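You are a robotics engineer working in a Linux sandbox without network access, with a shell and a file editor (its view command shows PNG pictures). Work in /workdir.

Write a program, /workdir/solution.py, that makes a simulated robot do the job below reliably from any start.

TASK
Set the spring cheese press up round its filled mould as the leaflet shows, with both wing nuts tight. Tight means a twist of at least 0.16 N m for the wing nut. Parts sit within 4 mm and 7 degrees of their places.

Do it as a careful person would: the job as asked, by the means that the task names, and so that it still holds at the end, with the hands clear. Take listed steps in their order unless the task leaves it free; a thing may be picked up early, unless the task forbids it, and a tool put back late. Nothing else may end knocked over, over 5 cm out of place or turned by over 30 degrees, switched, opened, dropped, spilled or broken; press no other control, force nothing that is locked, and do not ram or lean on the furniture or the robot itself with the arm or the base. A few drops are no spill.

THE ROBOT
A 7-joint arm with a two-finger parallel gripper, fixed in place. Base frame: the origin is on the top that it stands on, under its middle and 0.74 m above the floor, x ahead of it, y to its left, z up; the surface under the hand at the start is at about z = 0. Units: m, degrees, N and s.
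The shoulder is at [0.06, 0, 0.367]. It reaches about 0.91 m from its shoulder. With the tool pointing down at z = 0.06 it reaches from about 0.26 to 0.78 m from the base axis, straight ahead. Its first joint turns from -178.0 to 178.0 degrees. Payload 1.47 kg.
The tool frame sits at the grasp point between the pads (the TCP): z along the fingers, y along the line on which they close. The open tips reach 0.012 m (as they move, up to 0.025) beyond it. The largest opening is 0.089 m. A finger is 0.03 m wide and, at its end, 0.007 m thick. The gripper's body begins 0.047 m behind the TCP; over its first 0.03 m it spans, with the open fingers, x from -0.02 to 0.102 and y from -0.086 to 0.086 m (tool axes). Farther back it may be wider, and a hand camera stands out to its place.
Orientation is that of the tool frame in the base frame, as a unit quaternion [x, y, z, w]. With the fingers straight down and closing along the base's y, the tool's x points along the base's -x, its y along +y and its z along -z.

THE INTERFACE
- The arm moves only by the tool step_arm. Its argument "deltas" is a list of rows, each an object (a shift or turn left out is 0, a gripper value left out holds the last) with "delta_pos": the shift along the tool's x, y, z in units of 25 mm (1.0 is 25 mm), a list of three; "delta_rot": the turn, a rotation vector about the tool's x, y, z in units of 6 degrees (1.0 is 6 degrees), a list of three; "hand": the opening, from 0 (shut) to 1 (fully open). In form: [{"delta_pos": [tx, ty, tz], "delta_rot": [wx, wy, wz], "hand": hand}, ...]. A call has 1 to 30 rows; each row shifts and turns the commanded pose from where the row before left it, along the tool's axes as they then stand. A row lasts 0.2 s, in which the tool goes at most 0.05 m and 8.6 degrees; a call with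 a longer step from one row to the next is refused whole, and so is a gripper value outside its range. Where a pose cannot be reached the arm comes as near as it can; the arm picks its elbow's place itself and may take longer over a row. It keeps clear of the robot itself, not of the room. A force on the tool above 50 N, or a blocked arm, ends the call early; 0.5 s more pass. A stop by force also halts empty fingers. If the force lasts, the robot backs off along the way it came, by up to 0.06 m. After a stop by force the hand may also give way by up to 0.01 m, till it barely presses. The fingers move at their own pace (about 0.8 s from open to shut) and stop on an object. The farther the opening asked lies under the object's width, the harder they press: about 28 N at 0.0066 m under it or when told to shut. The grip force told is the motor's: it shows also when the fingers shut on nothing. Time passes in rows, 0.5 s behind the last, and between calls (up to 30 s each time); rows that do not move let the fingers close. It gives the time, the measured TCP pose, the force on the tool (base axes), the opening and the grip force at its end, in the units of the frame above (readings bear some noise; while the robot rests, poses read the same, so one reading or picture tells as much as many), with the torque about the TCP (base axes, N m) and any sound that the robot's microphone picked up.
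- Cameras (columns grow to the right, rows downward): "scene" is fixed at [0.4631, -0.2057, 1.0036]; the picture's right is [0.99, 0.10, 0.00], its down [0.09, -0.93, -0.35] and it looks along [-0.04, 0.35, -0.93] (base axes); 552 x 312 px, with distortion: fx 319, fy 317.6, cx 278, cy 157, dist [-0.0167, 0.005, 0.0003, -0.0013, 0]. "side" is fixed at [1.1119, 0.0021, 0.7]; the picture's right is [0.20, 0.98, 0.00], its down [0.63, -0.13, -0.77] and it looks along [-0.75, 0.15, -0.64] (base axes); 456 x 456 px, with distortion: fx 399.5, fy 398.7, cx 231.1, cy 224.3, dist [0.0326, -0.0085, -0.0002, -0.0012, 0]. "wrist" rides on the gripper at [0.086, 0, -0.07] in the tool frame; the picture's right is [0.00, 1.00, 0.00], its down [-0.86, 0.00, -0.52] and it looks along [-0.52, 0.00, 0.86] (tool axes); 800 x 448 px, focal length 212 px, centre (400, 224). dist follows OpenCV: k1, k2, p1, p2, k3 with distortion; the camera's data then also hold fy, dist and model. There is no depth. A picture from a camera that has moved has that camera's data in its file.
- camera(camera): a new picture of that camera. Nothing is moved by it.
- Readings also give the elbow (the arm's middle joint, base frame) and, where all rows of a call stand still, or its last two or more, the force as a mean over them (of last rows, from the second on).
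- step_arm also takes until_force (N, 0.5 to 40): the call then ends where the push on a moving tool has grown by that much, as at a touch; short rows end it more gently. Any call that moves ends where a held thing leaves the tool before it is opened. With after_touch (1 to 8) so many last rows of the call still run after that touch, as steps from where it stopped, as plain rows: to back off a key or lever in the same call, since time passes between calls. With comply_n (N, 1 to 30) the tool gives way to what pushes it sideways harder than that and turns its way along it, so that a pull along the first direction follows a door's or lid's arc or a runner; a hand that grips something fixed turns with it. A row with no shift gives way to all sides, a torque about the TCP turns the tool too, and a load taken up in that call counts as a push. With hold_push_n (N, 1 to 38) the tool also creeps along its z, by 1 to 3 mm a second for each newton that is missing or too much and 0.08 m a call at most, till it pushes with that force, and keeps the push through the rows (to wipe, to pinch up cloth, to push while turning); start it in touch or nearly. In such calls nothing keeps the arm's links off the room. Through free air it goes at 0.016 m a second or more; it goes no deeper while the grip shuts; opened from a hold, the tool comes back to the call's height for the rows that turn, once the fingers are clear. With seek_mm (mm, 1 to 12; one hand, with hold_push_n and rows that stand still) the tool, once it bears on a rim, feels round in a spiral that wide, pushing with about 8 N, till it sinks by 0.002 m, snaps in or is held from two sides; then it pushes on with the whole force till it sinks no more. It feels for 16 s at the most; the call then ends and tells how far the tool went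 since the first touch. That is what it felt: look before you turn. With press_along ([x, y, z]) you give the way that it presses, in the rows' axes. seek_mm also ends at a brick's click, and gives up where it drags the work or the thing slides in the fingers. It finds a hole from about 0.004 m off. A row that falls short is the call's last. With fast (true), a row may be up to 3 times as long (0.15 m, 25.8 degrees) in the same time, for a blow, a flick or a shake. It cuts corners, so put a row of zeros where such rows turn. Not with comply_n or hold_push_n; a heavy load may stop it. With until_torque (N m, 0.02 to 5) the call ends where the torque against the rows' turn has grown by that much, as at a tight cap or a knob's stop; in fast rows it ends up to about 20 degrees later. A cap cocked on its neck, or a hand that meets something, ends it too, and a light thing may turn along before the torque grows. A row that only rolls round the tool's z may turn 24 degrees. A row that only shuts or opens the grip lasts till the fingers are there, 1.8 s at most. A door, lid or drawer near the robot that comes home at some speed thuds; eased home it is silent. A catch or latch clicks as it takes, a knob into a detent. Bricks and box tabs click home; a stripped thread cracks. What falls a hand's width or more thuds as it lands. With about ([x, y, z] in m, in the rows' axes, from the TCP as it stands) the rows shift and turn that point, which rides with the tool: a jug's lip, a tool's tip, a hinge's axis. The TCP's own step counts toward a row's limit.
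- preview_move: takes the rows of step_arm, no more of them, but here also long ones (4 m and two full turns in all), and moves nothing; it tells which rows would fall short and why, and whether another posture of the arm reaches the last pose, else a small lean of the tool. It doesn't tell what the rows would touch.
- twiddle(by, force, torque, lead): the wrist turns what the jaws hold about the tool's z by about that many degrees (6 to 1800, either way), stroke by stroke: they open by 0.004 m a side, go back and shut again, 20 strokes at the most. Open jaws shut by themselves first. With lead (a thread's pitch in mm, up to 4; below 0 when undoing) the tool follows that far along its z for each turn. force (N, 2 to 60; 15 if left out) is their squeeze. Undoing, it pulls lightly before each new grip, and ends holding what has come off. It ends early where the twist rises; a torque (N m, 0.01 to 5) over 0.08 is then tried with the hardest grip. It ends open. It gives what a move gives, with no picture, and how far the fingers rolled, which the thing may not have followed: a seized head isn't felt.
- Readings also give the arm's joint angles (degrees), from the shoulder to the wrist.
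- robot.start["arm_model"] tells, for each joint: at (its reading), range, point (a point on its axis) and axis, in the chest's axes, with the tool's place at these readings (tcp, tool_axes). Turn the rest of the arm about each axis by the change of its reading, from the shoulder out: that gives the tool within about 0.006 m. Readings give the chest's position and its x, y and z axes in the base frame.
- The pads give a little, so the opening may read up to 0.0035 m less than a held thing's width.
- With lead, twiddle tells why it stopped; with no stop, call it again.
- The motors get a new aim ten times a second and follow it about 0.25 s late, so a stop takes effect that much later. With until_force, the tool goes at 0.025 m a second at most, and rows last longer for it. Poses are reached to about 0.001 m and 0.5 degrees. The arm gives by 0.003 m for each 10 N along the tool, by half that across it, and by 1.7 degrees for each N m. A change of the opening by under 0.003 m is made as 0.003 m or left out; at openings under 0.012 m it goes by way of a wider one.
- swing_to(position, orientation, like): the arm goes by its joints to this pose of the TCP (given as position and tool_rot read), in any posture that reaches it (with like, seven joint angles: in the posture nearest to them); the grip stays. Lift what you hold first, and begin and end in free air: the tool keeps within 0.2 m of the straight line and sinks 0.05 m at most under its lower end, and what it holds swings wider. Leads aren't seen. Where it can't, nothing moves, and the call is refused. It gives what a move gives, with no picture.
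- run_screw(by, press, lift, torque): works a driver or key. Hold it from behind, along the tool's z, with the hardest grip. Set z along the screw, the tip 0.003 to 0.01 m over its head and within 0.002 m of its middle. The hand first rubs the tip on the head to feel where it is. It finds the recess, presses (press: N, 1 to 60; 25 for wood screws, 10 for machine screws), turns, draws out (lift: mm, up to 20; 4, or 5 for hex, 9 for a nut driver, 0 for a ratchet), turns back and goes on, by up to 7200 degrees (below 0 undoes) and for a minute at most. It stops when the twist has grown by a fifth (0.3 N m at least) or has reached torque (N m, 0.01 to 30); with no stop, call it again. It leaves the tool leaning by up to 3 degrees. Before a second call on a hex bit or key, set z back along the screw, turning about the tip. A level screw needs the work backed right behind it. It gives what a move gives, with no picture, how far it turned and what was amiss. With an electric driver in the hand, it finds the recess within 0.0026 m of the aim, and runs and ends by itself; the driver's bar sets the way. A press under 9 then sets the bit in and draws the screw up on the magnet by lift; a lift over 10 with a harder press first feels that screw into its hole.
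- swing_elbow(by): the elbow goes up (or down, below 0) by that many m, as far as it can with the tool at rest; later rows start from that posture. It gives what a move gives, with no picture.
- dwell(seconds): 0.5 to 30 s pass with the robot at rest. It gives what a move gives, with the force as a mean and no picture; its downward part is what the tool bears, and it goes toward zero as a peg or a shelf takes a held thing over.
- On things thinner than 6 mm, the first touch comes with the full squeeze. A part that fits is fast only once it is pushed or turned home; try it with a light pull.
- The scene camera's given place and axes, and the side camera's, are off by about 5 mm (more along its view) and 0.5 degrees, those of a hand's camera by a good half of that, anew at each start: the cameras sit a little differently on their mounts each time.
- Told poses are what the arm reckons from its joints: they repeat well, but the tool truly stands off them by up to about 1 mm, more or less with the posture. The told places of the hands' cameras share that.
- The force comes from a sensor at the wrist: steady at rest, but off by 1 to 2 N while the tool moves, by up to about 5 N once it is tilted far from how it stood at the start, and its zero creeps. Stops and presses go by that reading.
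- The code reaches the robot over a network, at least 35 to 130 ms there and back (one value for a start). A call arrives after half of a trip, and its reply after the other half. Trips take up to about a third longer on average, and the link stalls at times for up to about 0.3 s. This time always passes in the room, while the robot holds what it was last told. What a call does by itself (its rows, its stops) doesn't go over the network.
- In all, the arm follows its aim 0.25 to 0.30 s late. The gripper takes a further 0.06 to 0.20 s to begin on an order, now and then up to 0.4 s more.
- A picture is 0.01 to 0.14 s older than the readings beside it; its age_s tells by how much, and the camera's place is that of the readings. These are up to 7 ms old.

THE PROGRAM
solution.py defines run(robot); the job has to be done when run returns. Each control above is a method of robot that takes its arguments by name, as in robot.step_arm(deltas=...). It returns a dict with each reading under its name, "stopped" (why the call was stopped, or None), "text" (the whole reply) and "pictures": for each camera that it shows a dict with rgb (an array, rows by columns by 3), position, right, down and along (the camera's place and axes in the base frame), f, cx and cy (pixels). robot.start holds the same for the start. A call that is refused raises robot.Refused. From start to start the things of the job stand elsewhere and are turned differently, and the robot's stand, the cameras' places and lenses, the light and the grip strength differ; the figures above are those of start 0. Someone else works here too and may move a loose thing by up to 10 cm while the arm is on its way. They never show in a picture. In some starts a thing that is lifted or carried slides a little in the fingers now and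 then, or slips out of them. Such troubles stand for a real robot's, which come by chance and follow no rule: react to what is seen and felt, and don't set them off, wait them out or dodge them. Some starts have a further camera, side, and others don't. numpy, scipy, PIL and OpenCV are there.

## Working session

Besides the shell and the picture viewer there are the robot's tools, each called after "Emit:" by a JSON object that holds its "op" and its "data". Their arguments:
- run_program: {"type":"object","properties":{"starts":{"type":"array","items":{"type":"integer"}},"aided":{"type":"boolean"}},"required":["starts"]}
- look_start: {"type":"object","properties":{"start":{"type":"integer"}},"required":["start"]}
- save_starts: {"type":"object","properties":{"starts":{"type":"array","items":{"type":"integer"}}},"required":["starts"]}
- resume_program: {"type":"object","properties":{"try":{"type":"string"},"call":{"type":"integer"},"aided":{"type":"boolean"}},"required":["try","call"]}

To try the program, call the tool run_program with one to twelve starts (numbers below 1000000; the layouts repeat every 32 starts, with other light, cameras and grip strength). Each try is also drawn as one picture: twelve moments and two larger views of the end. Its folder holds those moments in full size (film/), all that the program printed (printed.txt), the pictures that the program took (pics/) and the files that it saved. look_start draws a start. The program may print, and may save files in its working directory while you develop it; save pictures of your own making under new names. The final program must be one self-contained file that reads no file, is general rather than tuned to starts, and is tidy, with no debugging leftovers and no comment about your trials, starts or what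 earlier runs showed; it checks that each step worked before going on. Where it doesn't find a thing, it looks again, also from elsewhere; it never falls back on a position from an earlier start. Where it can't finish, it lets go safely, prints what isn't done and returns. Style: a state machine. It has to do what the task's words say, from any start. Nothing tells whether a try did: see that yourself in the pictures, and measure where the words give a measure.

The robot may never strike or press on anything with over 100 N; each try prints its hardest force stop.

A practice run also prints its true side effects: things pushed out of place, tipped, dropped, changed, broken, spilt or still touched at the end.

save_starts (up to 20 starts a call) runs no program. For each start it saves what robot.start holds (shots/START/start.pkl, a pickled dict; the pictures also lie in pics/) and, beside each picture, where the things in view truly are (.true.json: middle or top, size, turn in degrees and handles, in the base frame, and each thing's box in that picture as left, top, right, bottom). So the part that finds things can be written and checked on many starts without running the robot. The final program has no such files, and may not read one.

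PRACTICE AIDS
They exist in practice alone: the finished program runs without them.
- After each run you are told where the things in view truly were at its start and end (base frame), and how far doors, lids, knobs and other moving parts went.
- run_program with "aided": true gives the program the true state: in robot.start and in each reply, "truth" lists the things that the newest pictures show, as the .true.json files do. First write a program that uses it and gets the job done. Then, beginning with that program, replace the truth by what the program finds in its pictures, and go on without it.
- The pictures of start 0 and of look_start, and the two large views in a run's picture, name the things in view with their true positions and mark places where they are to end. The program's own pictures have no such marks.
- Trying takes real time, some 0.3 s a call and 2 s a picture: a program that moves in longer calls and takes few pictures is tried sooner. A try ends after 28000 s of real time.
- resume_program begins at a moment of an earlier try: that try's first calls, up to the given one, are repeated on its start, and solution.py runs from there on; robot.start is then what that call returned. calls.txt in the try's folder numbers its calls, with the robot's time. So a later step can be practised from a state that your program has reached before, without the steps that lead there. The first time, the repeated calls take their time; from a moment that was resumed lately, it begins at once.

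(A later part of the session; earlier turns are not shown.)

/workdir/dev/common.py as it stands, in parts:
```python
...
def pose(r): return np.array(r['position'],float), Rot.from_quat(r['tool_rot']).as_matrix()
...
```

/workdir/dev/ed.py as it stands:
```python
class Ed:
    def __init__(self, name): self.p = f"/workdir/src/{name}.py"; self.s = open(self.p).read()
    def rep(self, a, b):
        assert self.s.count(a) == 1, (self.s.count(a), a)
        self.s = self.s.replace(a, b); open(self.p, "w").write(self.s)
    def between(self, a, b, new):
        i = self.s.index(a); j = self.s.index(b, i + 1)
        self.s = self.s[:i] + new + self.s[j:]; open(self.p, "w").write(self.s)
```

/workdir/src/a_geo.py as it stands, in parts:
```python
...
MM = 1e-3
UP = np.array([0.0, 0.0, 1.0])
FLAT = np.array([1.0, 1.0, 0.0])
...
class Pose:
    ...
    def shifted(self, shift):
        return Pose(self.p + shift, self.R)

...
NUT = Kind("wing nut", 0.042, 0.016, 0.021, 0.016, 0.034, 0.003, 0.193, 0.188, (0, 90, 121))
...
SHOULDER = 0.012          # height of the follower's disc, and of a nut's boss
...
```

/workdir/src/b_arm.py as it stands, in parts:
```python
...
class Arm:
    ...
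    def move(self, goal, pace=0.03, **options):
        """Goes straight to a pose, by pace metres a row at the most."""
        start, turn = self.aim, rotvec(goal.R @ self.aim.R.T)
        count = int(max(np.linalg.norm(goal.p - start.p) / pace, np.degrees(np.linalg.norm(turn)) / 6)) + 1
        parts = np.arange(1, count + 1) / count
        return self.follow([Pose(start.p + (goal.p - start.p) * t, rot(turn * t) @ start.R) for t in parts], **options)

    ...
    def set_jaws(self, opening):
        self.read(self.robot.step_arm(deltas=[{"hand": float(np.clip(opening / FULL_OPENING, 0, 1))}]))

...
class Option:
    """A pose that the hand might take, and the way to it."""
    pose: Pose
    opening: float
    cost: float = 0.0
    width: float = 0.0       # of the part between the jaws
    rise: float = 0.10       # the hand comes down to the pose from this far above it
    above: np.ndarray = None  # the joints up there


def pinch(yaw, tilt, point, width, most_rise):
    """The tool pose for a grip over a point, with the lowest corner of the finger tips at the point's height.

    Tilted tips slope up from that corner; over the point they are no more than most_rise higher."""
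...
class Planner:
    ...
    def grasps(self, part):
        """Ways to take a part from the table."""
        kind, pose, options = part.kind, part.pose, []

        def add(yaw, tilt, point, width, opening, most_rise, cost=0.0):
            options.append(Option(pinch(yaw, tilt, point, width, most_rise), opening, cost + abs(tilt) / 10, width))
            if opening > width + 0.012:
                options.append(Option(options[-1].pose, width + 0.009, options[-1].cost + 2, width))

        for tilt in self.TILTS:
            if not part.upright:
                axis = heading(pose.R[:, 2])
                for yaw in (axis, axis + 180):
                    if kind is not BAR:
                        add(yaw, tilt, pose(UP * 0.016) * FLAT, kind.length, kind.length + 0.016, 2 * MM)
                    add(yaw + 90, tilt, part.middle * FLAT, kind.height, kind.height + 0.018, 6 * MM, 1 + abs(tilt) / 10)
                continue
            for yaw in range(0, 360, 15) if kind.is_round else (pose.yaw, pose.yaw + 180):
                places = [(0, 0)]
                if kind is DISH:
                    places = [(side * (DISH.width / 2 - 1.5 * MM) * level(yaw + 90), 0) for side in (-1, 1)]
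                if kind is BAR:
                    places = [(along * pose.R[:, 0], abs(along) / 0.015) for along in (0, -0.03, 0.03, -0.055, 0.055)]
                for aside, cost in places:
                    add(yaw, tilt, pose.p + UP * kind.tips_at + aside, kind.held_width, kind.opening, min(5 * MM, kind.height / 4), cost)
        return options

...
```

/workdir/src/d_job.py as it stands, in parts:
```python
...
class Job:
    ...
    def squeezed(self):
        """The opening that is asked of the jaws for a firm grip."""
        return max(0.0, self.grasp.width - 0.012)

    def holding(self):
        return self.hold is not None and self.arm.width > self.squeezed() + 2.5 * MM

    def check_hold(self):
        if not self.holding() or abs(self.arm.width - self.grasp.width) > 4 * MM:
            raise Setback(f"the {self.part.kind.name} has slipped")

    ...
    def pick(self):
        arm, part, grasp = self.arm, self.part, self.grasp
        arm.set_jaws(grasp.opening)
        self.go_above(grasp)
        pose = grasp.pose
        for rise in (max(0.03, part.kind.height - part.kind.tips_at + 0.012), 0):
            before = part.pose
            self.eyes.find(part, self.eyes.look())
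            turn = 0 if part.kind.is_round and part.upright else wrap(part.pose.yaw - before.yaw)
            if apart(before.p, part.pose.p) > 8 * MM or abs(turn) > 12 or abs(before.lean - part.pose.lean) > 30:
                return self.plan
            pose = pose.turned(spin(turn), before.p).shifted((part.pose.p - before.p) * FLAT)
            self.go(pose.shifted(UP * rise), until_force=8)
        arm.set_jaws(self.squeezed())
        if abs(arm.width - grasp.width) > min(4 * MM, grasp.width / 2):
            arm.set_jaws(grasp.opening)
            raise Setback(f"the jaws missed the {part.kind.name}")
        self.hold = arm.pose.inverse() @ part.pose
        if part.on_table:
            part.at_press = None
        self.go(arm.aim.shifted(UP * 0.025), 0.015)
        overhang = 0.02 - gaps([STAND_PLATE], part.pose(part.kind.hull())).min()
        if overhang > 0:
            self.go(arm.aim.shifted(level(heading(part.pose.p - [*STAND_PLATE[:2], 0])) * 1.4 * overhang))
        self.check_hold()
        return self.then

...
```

Emit:
{"op": "resume_program", "data": {"try": "030_start141", "call": 299, "aided": true}}

```text
start 141: the program ran to its end; ended at 590 s after 54 calls; force stops 0; side effects: none; picture: runs/031_start141/film.png
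truly, at the start (base frame, m): press base middle [0.444, 0.173, 0.096], turned -96.0 degrees; drip dish middle [0.205, -0.024, 0.01], turned -10.0 degrees; filled cheese mould middle [0.215, 0.218, 0.036], turned 1.0 degrees; cheese follower middle [0.762, 0.18, 0.022], turned -133.0 degrees; cross bar middle [0.344, -0.104, 0.009], turned 89.0 degrees; press spring middle [0.688, -0.045, 0.014], turned -83.0 degrees; thrust collar middle [0.709, 0.047, 0.005], turned -88.0 degrees; press spring middle [0.654, 0.163, 0.014], turned 97.0 degrees; thrust collar middle [0.514, 0.014, 0.005], turned -94.0 degrees; wing nut middle [0.575, 0.049, 0.008], turned 24.0 degrees; wing nut middle [0.531, -0.044, 0.008], turned -59.0 degrees; cheese press leaflet middle [0.351, 0.418, 0.133], turned 1.0 degrees
truly, at the end (base frame, m): press base middle [0.443, 0.173, 0.096], turned -96.0 degrees; drip dish middle [0.444, 0.172, 0.042], turned 79.0 degrees; filled cheese mould middle [0.444, 0.173, 0.071], turned -89.0 degrees; cheese follower middle [0.443, 0.173, 0.103], turned 160.0 degrees; cross bar middle [0.444, 0.172, 0.134], turned -96.0 degrees; press spring middle [0.452, 0.26, 0.157], turned -74.0 degrees; thrust collar middle [0.452, 0.261, 0.175], turned -94.0 degrees; press spring middle [0.434, 0.085, 0.157], turned 75.0 degrees; thrust collar middle [0.434, 0.086, 0.175], turned -40.0 degrees; wing nut middle [0.591, 0.001, 0.008], turned 18.0 degrees; wing nut middle [0.453, 0.26, 0.198], turned 69.0 degrees
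   nut [0.587, -0.001, 0.008] 16.0 90 [-0.006, 0.021]
   nut [0.587, -0.001, 0.008] 16.0 90 [-0.006, 0.021]
touch 0 touch at 0.0203 F [-0.3 -0.1  0.4]
   closed 0.0413 [ 0.5866 -0.0011  0.0217] [-0.6 -0.3  2.5] None
   lifted 0.0413
   nut [0.588, 0.0, 0.026] 17.0 90 [0.013, 0.04]
   nut [0.588, 0.0, 0.008] 17.0 90 [-0.006, 0.021]
touch -0.001 touch at 0.0203 F [-1.1 -0.4  1.3]
   closed 0.0413 [0.5882 0.0004 0.0218] [ 0.  -0.3  1.5] None
   lifted 0.0413
   nut [0.59, 0.001, 0.027] 17.0 90 [0.014, 0.041]
   nut [0.59, 0.001, 0.008] 17.0 90 [-0.006, 0.021]
level [0.5895 0.0015 0.0341] [-0.1  0.1 -0.2] None
   nut [0.59, 0.001, 0.008] 17.0 90 [-0.006, 0.021]
   nut [0.59, 0.001, 0.008] 17.0 90 [-0.006, 0.021]
   nut [0.59, 0.001, 0.008] 17.0 90 [-0.006, 0.021]
touch 0 touch at 0.0201 F [-0.1 -0.2  0.3]
   closed 0.0413 [0.5895 0.0007 0.0216] [-1.1 -0.5  2.7] None
   lifted 0.0413
   nut [0.591, 0.001, 0.026] 18.0 90 [0.013, 0.039]
   nut [0.591, 0.001, 0.008] 18.0 90 [-0.006, 0.021]
```

```bash
cd /workdir && python3 - <<'EOF'
import sys; sys.path.insert(0,'dev')
from ed import Ed
e=Ed('b_arm')
e.rep('''    width: float = 0.0       # of the part between the jaws
''','''    width: float = 0.0       # of the part between the jaws
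    give: float = 0.0        # by which they may shut further on it
''')
e.rep('''    above: np.ndarray = None  # the joints up there
''','''    above: np.ndarray = None  # the joints up there

    def grips(self, width):
        """Whether jaws that have shut to this width are on the part."""
        return self.width - self.give - min(4 * MM, self.width / 2) < width < self.width + 4 * MM
''')
e.rep('''        def add(yaw, tilt, point, width, opening, most_rise, cost=0.0):
            options.append(Option(pinch(yaw, tilt, point, width, most_rise), opening, cost + abs(tilt) / 10, width))
            if opening > width + 0.012:
                options.append(Option(options[-1].pose, width + 0.009, options[-1].cost + 2, width))
''','''        def add(yaw, tilt, point, width, opening, most_rise, cost=0.0, give=0.0):
            options.append(Option(pinch(yaw, tilt, point, width, most_rise), opening, cost + abs(tilt) / 10, width, give))
            if opening > width + 0.012:
                options.append(Option(options[-1].pose, width + 0.009, options[-1].cost + 2, width, give))
''')
e.rep('''                    add(yaw + 90, tilt, part.middle * FLAT, kind.height, kind.height + 0.018, 6 * MM, 1 + abs(tilt) / 10)
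''','''                    between_wings = NUT.height - SHOULDER if kind is NUT else 0
                    add(yaw + 90, tilt, part.middle * FLAT, kind.height, kind.height + 0.018, 6 * MM, 1 + abs(tilt) / 10, between_wings)
''')
e=Ed('d_job')
e.rep("return max(0.0, self.grasp.width - 0.012)","return max(0.0, self.grasp.width - self.grasp.give - 0.012)")
e.rep("if not self.holding() or abs(self.arm.width - self.grasp.width) > 4 * MM:","if not self.holding() or not self.grasp.grips(self.arm.width):")
e.rep('''        arm.set_jaws(self.squeezed())
        if abs(arm.width - grasp.width) > min(4 * MM, grasp.width / 2):
''','''        if part.kind is NUT and not part.upright:    # a wing may lie on the table, so the tips go right down to it
            arm.move(pose.shifted(-UP * 5 * MM), 1.5 * MM, until_force=3)
        arm.set_jaws(self.squeezed())
        if not grasp.grips(arm.width):
''')
EOF
for r in 148:63.3 144:73.3; do s=${r%:*}; echo == $s; grep -n -B14 -A8 -m1 "SETBACK" runs/030_start$s/log.txt | cut -c1-210; done; grep -E "LOWER|HAND spring|FIT base|PIC" runs/030_start211/log.txt | awk '/HAND spring/{f=1} f' | head -40 | cut -c1-120
```

```text
== 148
54-    drip dish err [-0.2  0.2  0. ] yaw 0.0 lean 0/0
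55-    mould err [-0.3 -0.2  0.1] yaw 0.0 lean 0/0
56-    follower err [-1.9  0.5 -0.2] yaw 0.0 lean 0/0
57-    cross bar err [-0.5  0.7  0. ] yaw 0.1 lean 0/0
58-    spring err [ 0.3 -0.5  0.1] yaw 0.0 lean 0/0
59-    spring err [-0.7  0.8  0. ] yaw 0.0 lean 0/0
60-    collar err [-0.3  0.4 -0.6] yaw 0.0 lean 0/0
61-    collar err [-0.3  0.3 -0.5] yaw 0.0 lean 0/0
62-    wing nut err [-1.  -0.1  0. ] yaw -0.7 lean 90/90
63-    wing nut err [-0.6 -0.3  0.1] yaw -1.0 lean 90/90
64-STATE choose None
65-STATE plan drip dish
66-STATE pick drip dish
67-  63.3 set_jaws p [ 0.3322 -0.2359  0.3094] e [ 0.5  0.3 -0.6] [-0.2  0.   0.1] F [-0.2  0.2  0.2] T [-0.04 -0.03  0.  ] w 0.0246 [-42 -20   1 140   0  60  60]   
68:SETBACK there is no clear way for the arm
69-STATE recover drip dish
70-  64.8 rest p [ 0.3322 -0.2359  0.3094] e [ 0.5  0.3 -0.6] [-0.2  0.   0.1] F [0.2 0.2 0.1] T [-0.02  0.02  0.  ] w 0.0246 [-42 -20   1 140   0  60  60]   
71-  65.7 follow p [ 0.3322 -0.2358  0.3094] e [0.  0.1 0. ] [0. 0. 0.] F [0.2 0.2 0.1] T [-0.02  0.03  0.  ] w 0.0246 [-42 -20   1 140   0  60  60]   
72-STATE survey drip dish
73-  67.1 set_jaws p [ 0.3321 -0.236   0.3102] e [-0.1 -0.1  0.8] [0. 0. 0.] F [ 0.   0.3 -0.1] T [-0.05  0.01 -0.01] w 0.0889 [-42 -20   1 140   0  60  60]   
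74-  PIC 11 
75-  68.5 swing p [ 0.3754 -0.1743  0.31  ] e [0.5 0.2 0. ] [-0.2  0.1  0.1] F [0.2 0.2 0.2] T [-0.03  0.04 -0.01] w 0.0889 [-29 -20   0 140   0  60  35]   
76-  PIC 12 
== 144
63-    wing nut err [0.6 0.2 0. ] yaw -0.1 lean 90/90
64-STATE choose None
65-STATE plan drip dish
66-STATE pick drip dish
67-  62.1 set_jaws p [0.1297 0.3532 0.3102] e [0.4 0.  0.2] [-0.  -0.1 -0. ] F [ 0.1 -0.1  0.4] T [0.02 0.01 0.  ] w 0.0237 [ 78 -20   1 140   0  60 -60]   
68-  65.5 swing p [ 0.2412 -0.021   0.1373] e [-0.2 -0.2  0.3] [0.2 0.  0.1] F [0.1 0.  0.2] T [ 0.   -0.01  0.  ] w 0.0237 [ -6 -16   1 169  -2  48  -4]   
69-  PIC 11 
70-  FIT drip dish q 0.60 err [-0.3 -0.9 -0.2] yaw 0.0 lean 0/0
71-  69.0 follow p [ 0.2401 -0.0209  0.0674] e [-0.6  0.5  0.4] [0.1 0.  0.1] F [-0.2  0.   0.4] T [ 0.02 -0.04  0.02] w 0.0237 [ -7   4   1 168  -4  27  -2]   [('until_force', 8)]
72-  PIC 12 
73-  FIT drip dish q 0.54 err [-0.1 -0.6 -0.6] yaw 0.0 lean 0/0
74-  71.0 follow p [ 0.241  -0.0214  0.0376] e [ 0.2 -0.3  0.6] [0.2 0.  0.1] F [0.1 0.  0.3] T [ 0.01 -0.01  0.01] w 0.0237 [ -6  14   0 167  -6  19   0]   [('until_force', 8)]
75-  72.2 set_jaws p [ 0.2407 -0.0214  0.0375] e [-0.1 -0.3  0.5] [0.1 0.1 0.1] F [-0.4 -0.1  0.5] T [-0.06  0.03  0.02] w 0.0045 [ -6  14   0 167  -6  20   0]   
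76-  73.3 follow p [ 0.2397 -0.0209  0.0622] e [-1.1  0.2  0.2] [0.1 0.  0.1] F [-0.1  0.  -1.1] T [-0.05 -0.01 -0.01] w 0.0019 [ -7   6   1 168  -5  26  -1]   
77:SETBACK the drip dish has slipped
78-STATE recover drip dish
79-  74.3 rest p [ 0.2402 -0.021   0.0621] e [-0.6  0.1  0.1] [0.2 0.  0.2] F [ 0.  -0.1 -1. ] T [-0.05 -0.02  0.  ] w 0.0019 [ -7   6   1 168  -5  26  -1]   
80-  77.7 follow p [ 0.2403 -0.0215  0.2632] e [ 0.1 -0.5  0.2] [-0.1 -0.  -0.1] F [-0.2  0.  -1. ] T [-0.06 -0.04  0.  ] w 0.0019 [ -6 -38   1 159  -1  79  -5]   
81-STATE survey drip dish
82-  79.3 set_jaws p [ 0.2406 -0.0215  0.2631] e [ 0.4 -0.5  0.1] [-0.3 -0.  -0.2] F [-0.1 -0.1  0.3] T [ 0.02 -0.04 -0.01] w 0.089 [ -6 -38   1 159  -1  79  -5]   
83-  PIC 13 
84-  81.0 swing p [0.397  0.1277 0.3096] e [ 0.   0.8 -0.4] [0.  0.1 0.2] F [0.  0.  0.5] T [ 0.02 -0.01  0.  ] w 0.089 [ 21 -20   0 140   0  60  35]   
85-  PIC 14 
  HAND spring q 0.44 err [-1.8  0.8 -1.4] yaw 0.0 lean 1/0
  FIT base q 0.55 err [ 0.7  0.1 -0.2] yaw -0.2 lean 0/0
  PIC 34 
  HAND spring q 0.45 err [-2.4  1.5 -0.9] yaw 0.0 lean 0/0
  FIT base q 0.55 err [ 0.8 -0.  -0.2] yaw -0.1 lean 0/0
LOWER 0 0 [0.3004 0.5096 0.1917] [-0.3 -0.2  0.4]
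LOWER 1.3 0.0 [0.3013 0.5078 0.1917] [-0.1  0.4  0.6]
LOWER 1.3 180.0 [0.2993 0.5089 0.1918] [-0.2 -0.2  0.4]
LOWER 1.3 240.0 [0.2988 0.5084 0.1917] [-0.4 -0.2  0.4]
LOWER 1.3 60.0 [0.3016 0.5093 0.1919] [-0.3 -0.1  0.5]
LOWER 1.3 300.0 [0.3001 0.5076 0.1916] [-0.2  0.2  0.7]
LOWER 1.3 120.0 [0.3001 0.5098 0.1916] [-0.4  0.1  0.5]
LOWER 2.6 0.0 [0.3022 0.5082 0.1917] [-0.5  0.   0.5]
LOWER 2.6 180.0 [0.2979 0.5092 0.186 ] [-0.2  0.4 -0.2]
  PIC 35 
  FIT base q 0.60 err [ 0.9  0.4 -0.1] yaw -0.2 lean 0/0
  PIC 36 
  PIC 37 
  PIC 38 
  HAND spring q 0.40 err [0.6 0.3 0.2] yaw 0.0 lean 1/0
  FIT base q 0.44 err [ 0.  -0.  -0.3] yaw -0.1 lean 0/0
  PIC 39 
  HAND spring q 0.43 err [ 0.4 -1.5 -0.4] yaw 0.0 lean 0/0
  FIT base q 0.47 err [ 0.2  0.5 -0.3] yaw -0.2 lean 0/0
LOWER 0 0 [0.2253 0.3497 0.1861] [-0.2  0.3 -0.2]
  PIC 40 
  FIT base q 0.46 err [-0.2 -0.4 -0.3] yaw -0.1 lean 0/0
  PIC 41 
  PIC 42 
  PIC 43 
  FIT base q 0.52 err [ 0.9  0.1 -0.1] yaw -0.3 lean 0/0
  PIC 44 
  FIT base q 0.51 err [ 0.5  0.3 -0.2] yaw -0.1 lean 0/0
LOWER 0 0 [0.2996 0.5091 0.1862] [-0.2  0.5 -0.3]
  PIC 45 
  FIT base q 0.59 err [ 0.7  0.4 -0.2] yaw -0.1 lean 0/0
  PIC 46 
  PIC 47 
  PIC 48 
  FIT base q 0.52 err [ 0.7 -0.2 -0.3] yaw 0.0 lean 0/0
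```

```bash
cd /workdir && ls && wc -l src/* && cat build.sh && cat src/b_arm.py
```

```text
__pycache__
build.sh
dev
pics
runs
shots
solution.py
src
start0
  380 src/a_geo.py
  231 src/b_arm.py
  157 src/c1_shapes.py
  216 src/c2_view.py
  253 src/c3_eyes.py
  442 src/d_job.py
   58 src/x_debug.py
 1737 total
#!/bin/bash
cd /workdir
ALL="src/a_geo.py src/b_arm.py src/c1_shapes.py src/c2_view.py src/c3_eyes.py src/d_job.py"
case $1 in
 debug) cat $ALL src/x_debug.py > solution.py;;
 final) cat $ALL | grep -v '^ *trace(' > solution.py;;
esac
python3 -m py_compile solution.py


# ---------------------------------------------------------------- moving

class Arm:
    """The robot's controls, in terms of poses in the base frame."""

    def __init__(self, robot):
        self.robot, self.kin = robot, Kinematics(robot.start)
        self.read(robot.start)
        self.aim = self.pose

    def read(self, reply):
        self.pose = Pose(np.array(reply["position"], float), Rotation.from_quat(reply["tool_rot"]).as_matrix())
        self.q = np.radians(reply["joint angles"])
        self.force, self.torque = np.array(reply["wrist_force"]), np.array(reply["torque"])
        self.width, self.stopped = reply["width"], reply["stopped"]

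    def follow(self, poses, **options):
        """Goes through the poses, one a row. Returns whether it got to the last one."""
        for first in range(0, len(poses), 30):
            rows = []
            for pose in poses[first:first + 30]:
                step, self.aim = self.aim.inverse() @ pose, pose
                rows.append({"delta_pos": (step.p / 0.025).tolist(), "delta_rot": (np.degrees(rotvec(step.R)) / 6).tolist()})
            self.read(self.robot.step_arm(deltas=rows, **options))
            if self.stopped or "hold_push_n" in options or "comply_n" in options:
                self.aim = self.pose
            if self.stopped:
                return False
        return np.linalg.norm(self.pose.p - self.aim.p) < 4 * MM

    def move(self, goal, pace=0.03, **options):
        """Goes straight to a pose, by pace metres a row at the most."""
        start, turn = self.aim, rotvec(goal.R @ self.aim.R.T)
        count = int(max(np.linalg.norm(goal.p - start.p) / pace, np.degrees(np.linalg.norm(turn)) / 6)) + 1
        parts = np.arange(1, count + 1) / count
        return self.follow([Pose(start.p + (goal.p - start.p) * t, rot(turn * t) @ start.R) for t in parts], **options)

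    def shift(self, shift, pace=0.03, **options):
        return self.move(self.aim.shifted(shift), pace, **options)

    def twist(self, degrees, about, pace=22, **options):
        """Turns clockwise round the upright line through a point."""
        count = int(abs(degrees) / pace) + 1
        parts = np.arange(1, count + 1) / count
        return self.follow([self.aim.turned(spin(-degrees * t), about) for t in parts], **options)

    def swing(self, q, goal=None):
        """Goes by the joints to a posture, in legs short enough to stay on the direct way."""
        start = self.q
        legs = int(np.abs(q - start)[:6].max() / np.radians(45)) + 1
        for leg in range(1, legs + 1):
            posture = start + (q - start) * leg / legs
            pose = goal if goal is not None and leg == legs else self.kin.forward(posture)
            self.read(self.robot.swing_to(position=pose.p.tolist(), like=np.degrees(posture).tolist(),
                                          orientation=Rotation.from_matrix(pose.R).as_quat().tolist()))
            self.aim = self.pose if self.stopped else pose
            if self.stopped:
                raise Setback(self.stopped)

    def set_jaws(self, opening):
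        self.read(self.robot.step_arm(deltas=[{"hand": float(np.clip(opening / FULL_OPENING, 0, 1))}]))

    def rest(self):
        self.read(self.robot.dwell(seconds=0.5))

    def picture(self):
        return self.robot.camera(camera="wrist")["pictures"]["wrist"]


# ---------------------------------------------------------------- planning

@dataclass
class Option:
    """A pose that the hand might take, and the way to it."""
    pose: Pose
    opening: float
    cost: float = 0.0
    width: float = 0.0       # of the part between the jaws
    give: float = 0.0        # by which they may shut further on it
    rise: float = 0.10       # the hand comes down to the pose from this far above it
    above: np.ndarray = None  # the joints up there

    def grips(self, width):
        """Whether jaws that have shut to this width are on the part."""
        return self.width - self.give - min(4 * MM, self.width / 2) < width < self.width + 4 * MM


def pinch(yaw, tilt, point, width, most_rise):
    """The tool pose for a grip over a point, with the lowest corner of the finger tips at the point's height.

    Tilted tips slope up from that corner; over the point they are no more than most_rise higher."""
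    slope = np.sin(np.radians(abs(tilt)))
    inset = min(PAD_HALF, most_rise / max(slope, 1e-6))
    R = down(yaw, tilt)
    return Pose(point + UP * inset * slope + R[:, 0] * np.sign(tilt) * (PAD_HALF - inset) - R[:, 2] * tip_reach(width), R)


class Planner:
    TILTS = (0, -10, 10, -20, 20, -30, 30, 38, -40, 46, -50, 55)
    LEAST_ROOM, GOOD_ROOM = 3 * MM, 20 * MM

    def __init__(self, kin, world):
        self.kin, self.world = kin, world
        self.random = np.random.default_rng(0)
        self.variety = 0         # by which costs are blurred, and narrower ways allowed

    def grasps(self, part):
        """Ways to take a part from the table."""
        kind, pose, options = part.kind, part.pose, []

        def add(yaw, tilt, point, width, opening, most_rise, cost=0.0, give=0.0):
            options.append(Option(pinch(yaw, tilt, point, width, most_rise), opening, cost + abs(tilt) / 10, width, give))
            if opening > width + 0.012:
                options.append(Option(options[-1].pose, width + 0.009, options[-1].cost + 2, width, give))

        for tilt in self.TILTS:
            if not part.upright:
                axis = heading(pose.R[:, 2])
                for yaw in (axis, axis + 180):
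                    if kind is not BAR:
                        add(yaw, tilt, pose(UP * 0.016) * FLAT, kind.length, kind.length + 0.016, 2 * MM)
                    between_wings = NUT.height - SHOULDER if kind is NUT else 0
                    add(yaw + 90, tilt, part.middle * FLAT, kind.height, kind.height + 0.018, 6 * MM, 1 + abs(tilt) / 10, between_wings)
                continue
            for yaw in range(0, 360, 15) if kind.is_round else (pose.yaw, pose.yaw + 180):
                places = [(0, 0)]
                if kind is DISH:
                    places = [(side * (DISH.width / 2 - 1.5 * MM) * level(yaw + 90), 0) for side in (-1, 1)]
                if kind is BAR:
                    places = [(along * pose.R[:, 0], abs(along) / 0.015) for along in (0, -0.03, 0.03, -0.055, 0.055)]
                for aside, cost in places:
                    add(yaw, tilt, pose.p + UP * kind.tips_at + aside, kind.held_width, kind.opening, min(5 * MM, kind.height / 4), cost)
        return options

    def righting_grasps(self, part):
        """Ways to take a lying part so that a tilt of the hand stands it up, with the fingers clear of its underside."""
        kind, axis = part.kind, part.pose.R[:, 2]
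        if kind is BAR:
            edge = part.middle + UP * 5 * MM
            return [Option(pinch(part.pose.yaw + turn, 0, edge, kind.height, 0), kind.height + 0.018, width=kind.height) for turn in (0, 180)]
        options = []
        for tilt in (0,) if kind is NUT else (-20, -25):
            R = down(heading(axis), tilt)
            tips = part.pose(UP * 0.022) * FLAT + UP * PAD_HALF * np.sin(np.radians(-tilt))
            options.append(Option(Pose(tips - R[:, 2] * tip_reach(kind.length), R), kind.length + 0.012, width=kind.length))
        return options

    def placings(self, part, hold, seat, yaws):
        """Ways to bring a held part to a seat; hold is its pose in the tool frame."""
        kind = part.kind
        rise = max(kind.mouth, ROD_TOP if kind in (DISH, MOULD) else 0) + 0.03 - kind.seat
        opening = min(kind.held_width + 0.012, FULL_OPENING)
        return [Option((seat @ hold.inverse()).turned(spin(yaw), seat.p), opening, rise=rise) for yaw in yaws]

    def rank(self, options, part=None, but=()):
        """Drops options that bring the hand too near to something, and sorts the rest by cost."""
        fingers = np.array([carried(finger_balls(option.opening), option.pose) for option in options])
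        palms = np.array([carried(PALM_BALLS, option.pose) for option in options])
        over_table = (palms[..., 2] - palms[..., 3]).min(-1)
        room = np.minimum(self.world.room(fingers, [part, *but]), np.minimum(self.world.room(palms, but) - 3 * MM, over_table))
        for option, gap in zip(options, room):
            option.cost += max(0, self.GOOD_ROOM - gap) / (4 * MM) + self.variety * self.random.random()
        return sorted((option for option, gap in zip(options, room) if gap > self.LEAST_ROOM), key=lambda option: option.cost)

    def posture(self, option):
        """Finds the arm's posture for an option. Returns its added cost, which is infinite if there is none."""
        least = np.inf
        for elbow in (0, 60, -60) if np.linalg.norm(option.pose(-0.247 * UP) - self.kin.shoulder) < 0.725 else ():
            q = self.kin.solve(option.pose, elbow) if least > 2.5 else None
            if q is None:
                continue
            above, freedom = self.kin.glide(q, UP * option.rise)
            if freedom < (0.06 if q[3] > np.pi / 2 else 0.025):
                continue
            links = np.array([self.kin.link_balls(q), self.kin.link_balls(above)])
            room = min(self.world.room(links, fixed=LINK_OBSTACLES).min(), (links[..., 2] - links[..., 3]).min())
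            berth = (gaps([STAND_POST], links[:, -1, :3]) - links[:, -1, 3]).min()
            cost = abs(elbow) / 40 + 0.1 / freedom + 2 * (max(abs(q[6]), abs(above[6])) / np.radians(160)) ** 4 + max(0, 4 - berth / 0.01)
            if room > 0.012 and berth > 0 and cost < least:
                option.above, least = above, cost
        return least

    def best(self, options, part=None, but=(), suits=lambda option: True):
        chosen, least = None, np.inf
        for option in self.rank(options, part, but) if options else ():
            if option.cost + 1 > least:
                break
            extra = self.posture(option)
            if option.cost + extra < least and suits(option):
                chosen, least = option, option.cost + extra
        return chosen

    def room_along(self, postures, balls, but):
        """The least room that the hand (balls, in the tool frame) and the arm have on a way through joint space."""
        hands, links = [], []
        for a, b in zip(postures, postures[1:]):
            for t in np.linspace(0, 1, 2 + int(np.abs(b - a).max() / np.radians(2))):
                hands.append(carried(balls, self.kin.forward(a + (b - a) * t)))
                links.append(self.kin.link_balls(a + (b - a) * t))
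        hands, links = np.array(hands), np.array(links)
        over_table = min((group[..., 2] - group[..., 3]).min() for group in (hands, links))
        return min(self.world.room(hands, but).min(), self.world.room(links, but, LINK_OBSTACLES).min(), over_table)

    def route(self, q, goal, balls, but):
        """The lowest clear way from one posture to another: the rise at its start and end, and the postures between."""
        kin = self.kin
        ends = [kin.forward(q), kin.forward(goal)]
        routes = []
        for height in (0, 0.14, 0.20, 0.26, 0.30, 0.34):
            rises = [max(0, height - end.p[2]) for end in ends]
            (first, _), (last, _) = kin.glide(q, UP * rises[0]), kin.glide(goal, UP * rises[1])
            if first is None or last is None:
                continue
            lofts, outward = [], []
            for end, posture in zip(ends, (first, last)):
                azimuth = min(kin.azimuth(end.p), LAST_AZIMUTH)
                yaw = heading(np.cross(UP, end.R[:, 1]))
                lofts.append(kin.solve(Pose(kin.around(azimuth, 0.42, 0.36), down(yaw))))
                if apart(end.p, kin.shoulder) < 0.28:
                    outward.append(kin.glide(posture, level(azimuth) * 0.14)[0])
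            for middle in ([], lofts, outward):
                if all(posture is not None for posture in middle):
                    room = self.room_along([first, *middle, last], balls, but)
                    routes.append((room, rises, middle + [last]))
                    if room > 0.025:
                        return routes[-1][1:]
        if routes and max(route[0] for route in routes) > max(1, 8 - 3 * self.variety) * MM:
            return max(routes, key=lambda route: route[0])[1:]
        raise Setback("there is no clear way for the arm")
```

```bash
cd /workdir && cat src/d_job.py | head -520
```

```text
# ---------------------------------------------------------------- the job

TIGHT = 0.23              # N m, with a margin over the twist that is asked
FIRST_TURN = 120          # degrees, with which a nut takes the thread
STROKE_OPENING = 0.056    # clears the wings
LOOKOUT = 0.33            # a height at which the hand is above everything on the table
# Turn from the base's azimuth, reach, roll and tilt of the hand.
VIEWPOINTS = ((-35, 0.36, -60, 0), (-30, 0.43, 0, 31), (0, 0.46, 0, 31), (30, 0.43, 0, 31), (35, 0.36, 60, 0))


class Job:
    """The state machine. Each state is a method that returns the next state, or None at the end."""
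    MOST_SETBACKS = 8        # in one step
    MOST_STATES = 500
    MOST_GRASPS = 8

    def __init__(self, robot):
        self.robot, self.world, self.arm = robot, World(), Arm(robot)
        self.planner, self.eyes = Planner(self.arm.kin, self.world), Eyes(self.arm, self.world)
        self.part = None      # the part being worked on
        self.hold = None      # its pose in the tool frame while it is held
        self.grasp = None     # how it is taken
        self.then = None      # the state that follows the grasp
        self.fitting = None   # how it is put in
        self.setbacks = self.grasps = self.surveys = 0

    def run(self):
        state, steps = self.look_round, itertools.count()
        while state is not None and self.setbacks < self.MOST_SETBACKS + 3:
            if self.setbacks >= self.MOST_SETBACKS or next(steps) > self.MOST_STATES:
                state = self.finish
            try:
                trace("STATE", state.__name__, self.part and self.part.kind.name)
                state = state()
            except (Setback, self.robot.Refused, ValueError, cv2.error) as trouble:
                trace("SETBACK", trouble)
                print(f"{state.__name__}: {trouble}")
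                self.count_setbacks(self.setbacks + 1)
                state = self.recover
        undone = [f"{part.kind.name} not fitted" for part in self.world.steps if not part.fitted] + \
            ["wing nut not tight" for nut in self.world.nuts if not nut.tight]
        print("Not done: " + ", ".join(undone) if undone else "The press is set up, and both wing nuts are tight.")

    def count_setbacks(self, count):
        """With each setback in a step, fainter sightings and other ways are given a turn."""
        self.setbacks, self.planner.variety, self.eyes.strictness = count, count / 2, 0.9 ** count

    # ------------------------------------------------------------ going places

    def travel(self, goal, q):
        """Takes the hand, with what it holds, to a pose in free air."""
        arm = self.arm
        balls, but = np.vstack([finger_balls(arm.width), PALM_BALLS]), []
        if self.hold is not None:
            points = self.hold(self.part.kind.hull())
            balls, but = np.vstack([balls, np.c_[points, np.zeros(len(points))]]), [self.part]
        (rise, fall), postures = self.planner.route(arm.q, q, balls, but)
        if rise > MM and not arm.shift(UP * rise) and self.hold is not None:
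            self.check_hold()
        for posture in postures[:-1]:
            arm.swing(posture)
        arm.swing(postures[-1], goal.shifted(UP * fall))
        if fall > MM:
            self.go(goal)

    def go(self, goal, pace=0.03, **options):
        if not self.arm.move(goal, pace, **options):
            raise Setback(self.arm.stopped or "the hand did not get there")

    def go_above(self, option):
        self.travel(option.pose.shifted(UP * option.rise), option.above)

    def look_from(self, options):
        """A list with the view from the best of the options; it is empty if none of them is within reach."""
        option = self.planner.best(options)
        if option is None:
            return []
        self.go_above(option)
        return [self.eyes.look()]

    # ------------------------------------------------------------ holding

    def squeezed(self):
        """The opening that is asked of the jaws for a firm grip."""
        return max(0.0, self.grasp.width - self.grasp.give - 0.012)

    def holding(self):
        return self.hold is not None and self.arm.width > self.squeezed() + 2.5 * MM

    def check_hold(self):
        if not self.holding() or not self.grasp.grips(self.arm.width):
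            raise Setback(f"the {self.part.kind.name} has slipped")

    def let_go(self, opening, rise, slide_out=0.0):
        self.part.pose, self.hold = self.arm.pose @ self.hold, None
        self.arm.set_jaws(opening)
        if slide_out:
            self.arm.shift(-self.arm.aim.R[:, 2] * slide_out, 4 * MM)
        self.arm.shift(UP * rise)

    def best_fitting(self, hold):
        part, seat = self.part, self.world.seat(self.part)
        options = self.planner.placings(part, hold, seat, (0, 180) if part.kind is BAR else range(0, 360, 15))
        if part.kind is NUT:    # the wrist alone has to start the thread
            options = [option for option in options
                       if option.pose.lean > 165 and wrap(self.arm.kin.azimuth(seat.p) - option.pose.yaw) < 155 - FIRST_TURN]
        for option in options:
            option.cost = 2 * abs(option.pose.R[:, 1] @ seat.R[:, 1]) if part.rod else 0
        nested = [other for other in self.world.steps if other.kind is MOULD and part.kind is FOLLOWER]
        return self.planner.best(options, but=[part] + nested)

    def best_setting_down(self, attitudes):
        """Where and how to put the held part on a bare spot of the table, in one of the given (axes, cost)."""
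        kind, world, kin = self.part.kind, self.world, self.arm.kin
        spots, margins = world.bare_spots[:, :3], world.bare_spots[:, 3]
        room = np.minimum(world.room(np.c_[spots, 0 * margins][:, None], [self.part]), margins) - kind.length / 2
        costs = [abs(apart(spot, kin.shoulder) - 0.52) / 0.05 + apart(spot, world.base.pose.p) / 0.1 for spot in spots] + \
            np.maximum(0, 0.14 - room) / 0.02
        good = [index for index in np.argsort(costs) if room[index] > 0.02 and kin.azimuth(spots[index]) < LAST_AZIMUTH]
        options = [Option(resting(kind, spots[index], spin(yaw) @ R) @ self.hold.inverse(),
                          min(self.grasp.width + 0.012, FULL_OPENING), costs[index] + cost)
                   for index in good[:12] for R, cost in attitudes for yaw in range(0, 360, 30)]
        return self.planner.best(options, but=[self.part])

    def set_down(self, attitudes, slide_out=0.0):
        option = self.best_setting_down(attitudes) or self.grasp    # else it goes back to where it was taken
        self.go_above(option)
        self.go(option.pose.shifted(UP * 0.025))
        self.arm.move(option.pose.shifted(-UP * MM), 2 * MM, until_force=3)
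        self.let_go(option.opening, option.rise, slide_out)

    def over_seat(self, height):
        """The tool pose, headed as it is now, that holds the part upright over its seat at a height."""
        seat, now = self.world.seat(self.part), self.arm.aim @ self.hold
        yaw = now.yaw + wrap(seat.yaw - now.yaw, 180) if self.part.kind is BAR else now.yaw
        return Pose(seat.p * FLAT + UP * height, spin(yaw)) @ self.hold.inverse()

    def held_height(self):
        return (self.arm.pose @ self.hold).p[2]

    # ------------------------------------------------------------ states: finding

    def look_round(self):
        """Finds the base and the leaflet, from above everything and close to the robot."""
        arm, kin, world = self.arm, self.arm.kin, self.world
        arm.set_jaws(FULL_OPENING)
        arm.shift(UP * max(0, LOOKOUT - arm.pose.p[2]))
        views, start = [self.eyes.look()], kin.azimuth(arm.pose.p)
        middle, roll = np.clip(start, -25, 25) + (0, 15, -15)[self.setbacks % 3], np.copysign(155, arm.q[6])
        if arm.q[1] > 0 and abs(arm.q[2]) > np.radians(45):    # with the elbow out sideways, the hand would sag on its way
            arm.swing(kin.stand_upper_arm(arm.q))
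        for turn in (-45, 0, 45)[::1 if start < middle else -1]:
            pose = Pose(kin.around(middle + turn, 0.38, LOOKOUT), down(middle + turn - roll))
            q = kin.solve(pose)
            if q is not None:
                arm.swing(q, pose)
                views.append(self.eyes.look())
        self.eyes.get_bearings(views)
        trace("  FOUND", world)
        for part in (world.base, world.leaflet):
            if part.pose is None:
                raise Setback(f"the {part.kind.name} is not in sight")
        return self.survey

    def survey(self):
        """Looks over the table from several places round the base, other ones each time."""
        arm, kin = self.arm, self.arm.kin
        arm.set_jaws(FULL_OPENING)
        views, middle = [self.eyes.look()], kin.azimuth(self.world.base.pose.p)
        aside = (0, 1, -1)[self.surveys % 3]
        self.surveys += 1
        for turn, reach, roll, tilt in VIEWPOINTS[::1 if kin.azimuth(arm.pose.p) < middle else -1]:
            azimuth = min(middle + turn + 12 * aside, LAST_AZIMUTH)
            pose = Pose(kin.around(azimuth, reach, 0.31), down(azimuth + roll + 25 * aside, tilt))
            views += self.look_from([Option(pose, FULL_OPENING, rise=0)])
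        self.eyes.search(views)
        return self.choose

    def choose(self):
        """Takes up the first step of the leaflet that is not done."""
        world = self.world
        todo = [part for part in world.steps if not part.fitted]
        if not todo:
            return self.tighten
        self.part = todo[0]
        if any(part.pose is None for part in todo) and self.surveys < 3:
            return self.survey
        if self.part.pose is None:
            raise Setback(f"the {self.part.kind.name} is not in sight")
        return self.plan

    # ------------------------------------------------------------ states: fetching

    def plan(self):
        """Chooses the grasp: one that fits the part, else one that stands it up, else one that moves it somewhere better."""
        part, planner = self.part, self.planner
        self.grasps += 1
        if self.grasps > self.MOST_GRASPS:
            self.grasps = 0
            raise Setback(f"the {part.kind.name} cannot be taken the right way")
        if part.upright:
            self.then = self.carry
            self.grasp = planner.best(planner.grasps(part), part,
                                      suits=lambda option: self.best_fitting(option.pose.inverse() @ part.pose))
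        else:
            self.then = self.stand_up
            self.grasp = planner.best(planner.righting_grasps(part), part)
        if self.grasp is None:
            self.then = self.relocate
            self.grasp = planner.best(planner.grasps(part), part)
        if self.grasp is None:
            raise Setback(f"there is no room to take the {part.kind.name}")
        return self.pick

    def pick(self):
        arm, part, grasp = self.arm, self.part, self.grasp
        arm.set_jaws(grasp.opening)
        self.go_above(grasp)
        pose = grasp.pose
        for rise in (max(0.03, part.kind.height - part.kind.tips_at + 0.012), 0):
            before = part.pose
            self.eyes.find(part, self.eyes.look())
            turn = 0 if part.kind.is_round and part.upright else wrap(part.pose.yaw - before.yaw)
            if apart(before.p, part.pose.p) > 8 * MM or abs(turn) > 12 or abs(before.lean - part.pose.lean) > 30:
                return self.plan
            pose = pose.turned(spin(turn), before.p).shifted((part.pose.p - before.p) * FLAT)
            self.go(pose.shifted(UP * rise), until_force=8)
        if part.kind is NUT and not part.upright:    # a wing may lie on the table, so the tips go right down to it
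            arm.move(pose.shifted(-UP * 5 * MM), 1.5 * MM, until_force=3)
        arm.set_jaws(self.squeezed())
        if not grasp.grips(arm.width):
            arm.set_jaws(grasp.opening)
            raise Setback(f"the jaws missed the {part.kind.name}")
        self.hold = arm.pose.inverse() @ part.pose
        if part.on_table:
            part.at_press = None
        self.go(arm.aim.shifted(UP * 0.025), 0.015)
        overhang = 0.02 - gaps([STAND_PLATE], part.pose(part.kind.hull())).min()
        if overhang > 0:
            self.go(arm.aim.shifted(level(heading(part.pose.p - [*STAND_PLATE[:2], 0])) * 1.4 * overhang))
        self.check_hold()
        return self.then

    def relocate(self):
        self.set_down([(self.part.pose.R, 0)])
        self.eyes.find(self.part, self.eyes.look())
        return self.plan

    def stand_up(self):
        """Tips the lying part most of the way onto its underside; its weight does the rest."""
        part = self.part
        leans = (90,) if part.pose.lean > 105 else {BAR: (40, 45), SPRING: (0, 5, 10), NUT: (15, 20, 25)}[part.kind]
        self.set_down([(tipped(part.pose.yaw, lean), lean / 3) for lean in leans], 0.02 * (part.kind is BAR))
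        if part.pose.lean < 60:
            part.pose = Pose(part.pose.p * FLAT, spin(part.pose.yaw))
        self.eyes.find(part, self.eyes.look())
        return self.plan

    def carry(self):
        self.fitting = self.best_fitting(self.hold)
        if self.fitting is None:
            raise Setback(f"there is no room to fit the {self.part.kind.name}")
        self.go_above(self.fitting)
        return self.align

    # ------------------------------------------------------------ states: fitting

    def align(self):
        """Sees the base and the held part in one picture, and brings the part over its seat."""
        base = self.world.base
        for height in (0.015, 0.004):
            self.check_hold()
            view, before = self.eyes.look(), base.pose
            self.hold = self.eyes.in_hand(self.part, self.hold, view)
            self.eyes.find(base, view)
            if apart(before.p, base.pose.p) > 8 * MM or abs(wrap(base.pose.yaw - before.yaw)) > 5:
                return self.carry
            if (self.arm.pose @ self.hold).lean > 20:
                raise Setback(f"the {self.part.kind.name} has turned in the fingers")
            self.go(self.over_seat(self.part.kind.mouth + height), until_force=8)
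            self.part.at_press = self.arm.pose @ self.hold
        return self.enter

    def enter(self):
        """Lowers the held part through the mouth of its seat, feeling round for the way in if it catches."""
        arm, kind = self.arm, self.part.kind
        inside = max(kind.mouth - 6 * MM, kind.seat)
        ahead = heading(np.cross(UP, arm.pose.R[:, 1]))
        probes = [(0, 0)] + [(radius, angle) for radius, count in ((1.3, 6), (2.6, 10), (3.9, 14)) for angle in np.arange(count) * 360 / count]
        for radius, angle in sorted(probes, key=lambda probe: probe[0] * (2 - abs(level(probe[1])[0]))):
            self.check_hold()
            aside = level(ahead + angle) * radius * MM
            arm.move(self.over_seat(kind.mouth + 3 * MM).shifted(aside))
            arm.move(self.over_seat(inside - MM).shifted(aside), MM, until_force=7)
            trace("LOWER", radius, angle, (arm.pose @ self.hold).p, arm.force)
            if self.held_height() < inside + 2 * MM:
                return self.start_thread if kind is NUT else self.lower
            arm.shift(UP * 4 * MM)
        raise Setback(f"the {kind.name} does not go in")

    def lower(self):
        """Takes the part down to its seat and lets go; on the rods it may slide the rest of the way."""
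        arm, seat = self.arm, self.part.kind.seat
        for _ in range(3):
            if self.held_height() > seat + 8 * MM:
                arm.shift(UP * (seat + 6 * MM - self.held_height()), 5 * MM, until_force=10)
            if seat + 2 * MM < self.held_height() < seat + 8 * MM:
                arm.shift(UP * (seat - MM - self.held_height()), 1.5 * MM, until_force=4)
        self.let_go(self.fitting.opening, self.fitting.rise)
        return self.check_fit

    def start_thread(self):
        self.arm.twist(FIRST_TURN, (self.arm.pose @ self.hold).p, pace=12, hold_push_n=4)
        self.let_go(STROKE_OPENING, 0.04)
        return self.check_fit

    def check_fit(self):
        self.part.at_press = self.part.pose
        return self.note_fit if self.eyes.on_seat(self.part, self.eyes.look()) else self.inspect

    def inspect(self):
        """Looks for the part on the press, from several sides. If it is there but not in its place, it is taken again."""
        part, seat, views = self.part, self.world.seat(self.part), []
        self.arm.set_jaws(FULL_OPENING)
        for side in self.planner.random.uniform(0, 120) + np.array([0, 120, 240]):
            part.pose = part.at_press
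            poses = [(Pose(seat.p * FLAT + UP * (ROD_TOP + 0.045), down(side + turn, tilt)), (abs(turn) + abs(tilt)) / 20)
                     for turn in (0, -30, 30) for tilt in (0, -20, 20)]
            for view in self.look_from([Option(pose, FULL_OPENING, cost, rise=0) for pose, cost in poses]):
                if self.eyes.on_seat(part, view):
                    return self.note_fit
                views.append(view)
        if views and self.eyes.find_on_press(part, [part.at_press, seat], views):
            return self.note_fit if self.world.seated(part) else self.plan
        return self.survey

    def note_fit(self):
        self.part.fitted, self.grasps = True, 0
        self.count_setbacks(0)
        return self.choose

    # ------------------------------------------------------------ states: tightening

    def tighten(self):
        """Runs the nuts down by turns, so that the cross bar stays level."""
        loose = [nut for nut in self.world.nuts if not nut.tight]
        if not loose:
            return self.finish
        self.part = min(loose, key=lambda nut: nut.turned)
        if self.part.turned > 20 * 360:
            raise Setback("the wing nut does not get tight")
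        return self.run_down

    def run_down(self):
        """Turns a nut by its boss, about half a turn at a stroke, till it meets the collar."""
        arm, nut = self.arm, self.part
        azimuth = arm.kin.azimuth(self.world.seat(nut).p)

        def grip(yaw):
            height = nut.pose.p[2] + 4 * MM + tip_reach(NUT.width)
            return Pose(self.world.seat(nut).p * FLAT + UP * height, down(yaw + wrap(nut.pose.yaw - yaw, 180)))

        option = Option(grip(azimuth + 45), STROKE_OPENING, rise=0.04)
        if self.planner.posture(option) == np.inf:
            raise Setback("the wing nut is out of reach")
        arm.set_jaws(STROKE_OPENING)
        self.go_above(option)
        nut.at_press = nut.pose
        if not self.eyes.on_seat(nut, self.eyes.look()):
            nut.pose = nut.at_press
            if self.setbacks > 1:
                nut.fitted = False
                raise Setback("the wing nut is not seen on its rod")
        self.go(grip(option.pose.yaw), until_force=6)
        axis = arm.aim.p * FLAT
        for stroke in range(4):
            if stroke:
                arm.twist(-180, axis)
            arm.set_jaws(0)
            if abs(arm.width - NUT.width) > 3 * MM:
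                arm.set_jaws(STROKE_OPENING)
                raise Setback("the jaws missed the wing nut")
            start = wrap(arm.aim.yaw - azimuth)
            free = arm.twist(start + 90, axis, pace=12, until_torque=0.1)
            nut.tight = not free and self.snug(axis)
            turned = start - wrap(arm.pose.yaw - azimuth)
            trace("STROKE", nut.rod, arm.torque, arm.force, arm.width, nut.tight, round(turned))
            nut.pose, nut.turned = Pose(nut.pose.p - UP * PITCH * turned / 360, spin(arm.pose.yaw)), nut.turned + turned
            axis = axis + arm.force * FLAT * 0.03 * MM
            arm.set_jaws(STROKE_OPENING)
            if not free:
                break
        arm.shift(UP * 0.04)
        return self.tighten

    def snug(self, axis):
        """Turns on in small steps, in which the pads come to bear on the wings. Returns whether the nut is tight."""
        for _ in range(22):
            self.arm.twist(2.5, axis)
            trace("SNUG", self.arm.torque, self.arm.force, self.arm.width)
            if self.arm.torque[2] > TIGHT:
                return True
        return False

    # ------------------------------------------------------------ states: trouble and the end

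    def get_clear(self):
        """Lifts the hand off whatever it is at."""
        arm = self.arm
        arm.rest()
        if not self.holding():
            self.hold = None
        top = ROD_TOP if gaps(self.world.base.solids(), arm.pose.p) < 0.25 else 0.08
        arm.aim = arm.pose
        arm.shift(UP * np.clip(top + 0.07 - arm.pose.p[2], 0, 0.25), 0.015)

    def recover(self):
        if self.world.base.pose is not None:
            self.get_clear()
        if self.hold is not None:
            if self.setbacks == 1 and self.then == self.carry:
                return self.carry
            self.set_down([(self.part.pose.R, 0)])
            self.part.at_press = None
        if self.world.base.pose is None or self.world.leaflet.pose is None:
            return self.look_round
        lost_at_press = self.part and self.part.at_press and not self.part.fitted
        return self.inspect if lost_at_press else self.survey

    def finish(self):
        """Leaves the hand empty and clear of the press."""
        if self.world.base.pose is not None:
            self.get_clear()
        if self.hold is not None:
            self.set_down([(self.part.pose.R, 0)])
        self.arm.shift(UP * max(0, 0.32 - self.arm.pose.p[2]))


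def run(robot):
    Job(robot).run()
```

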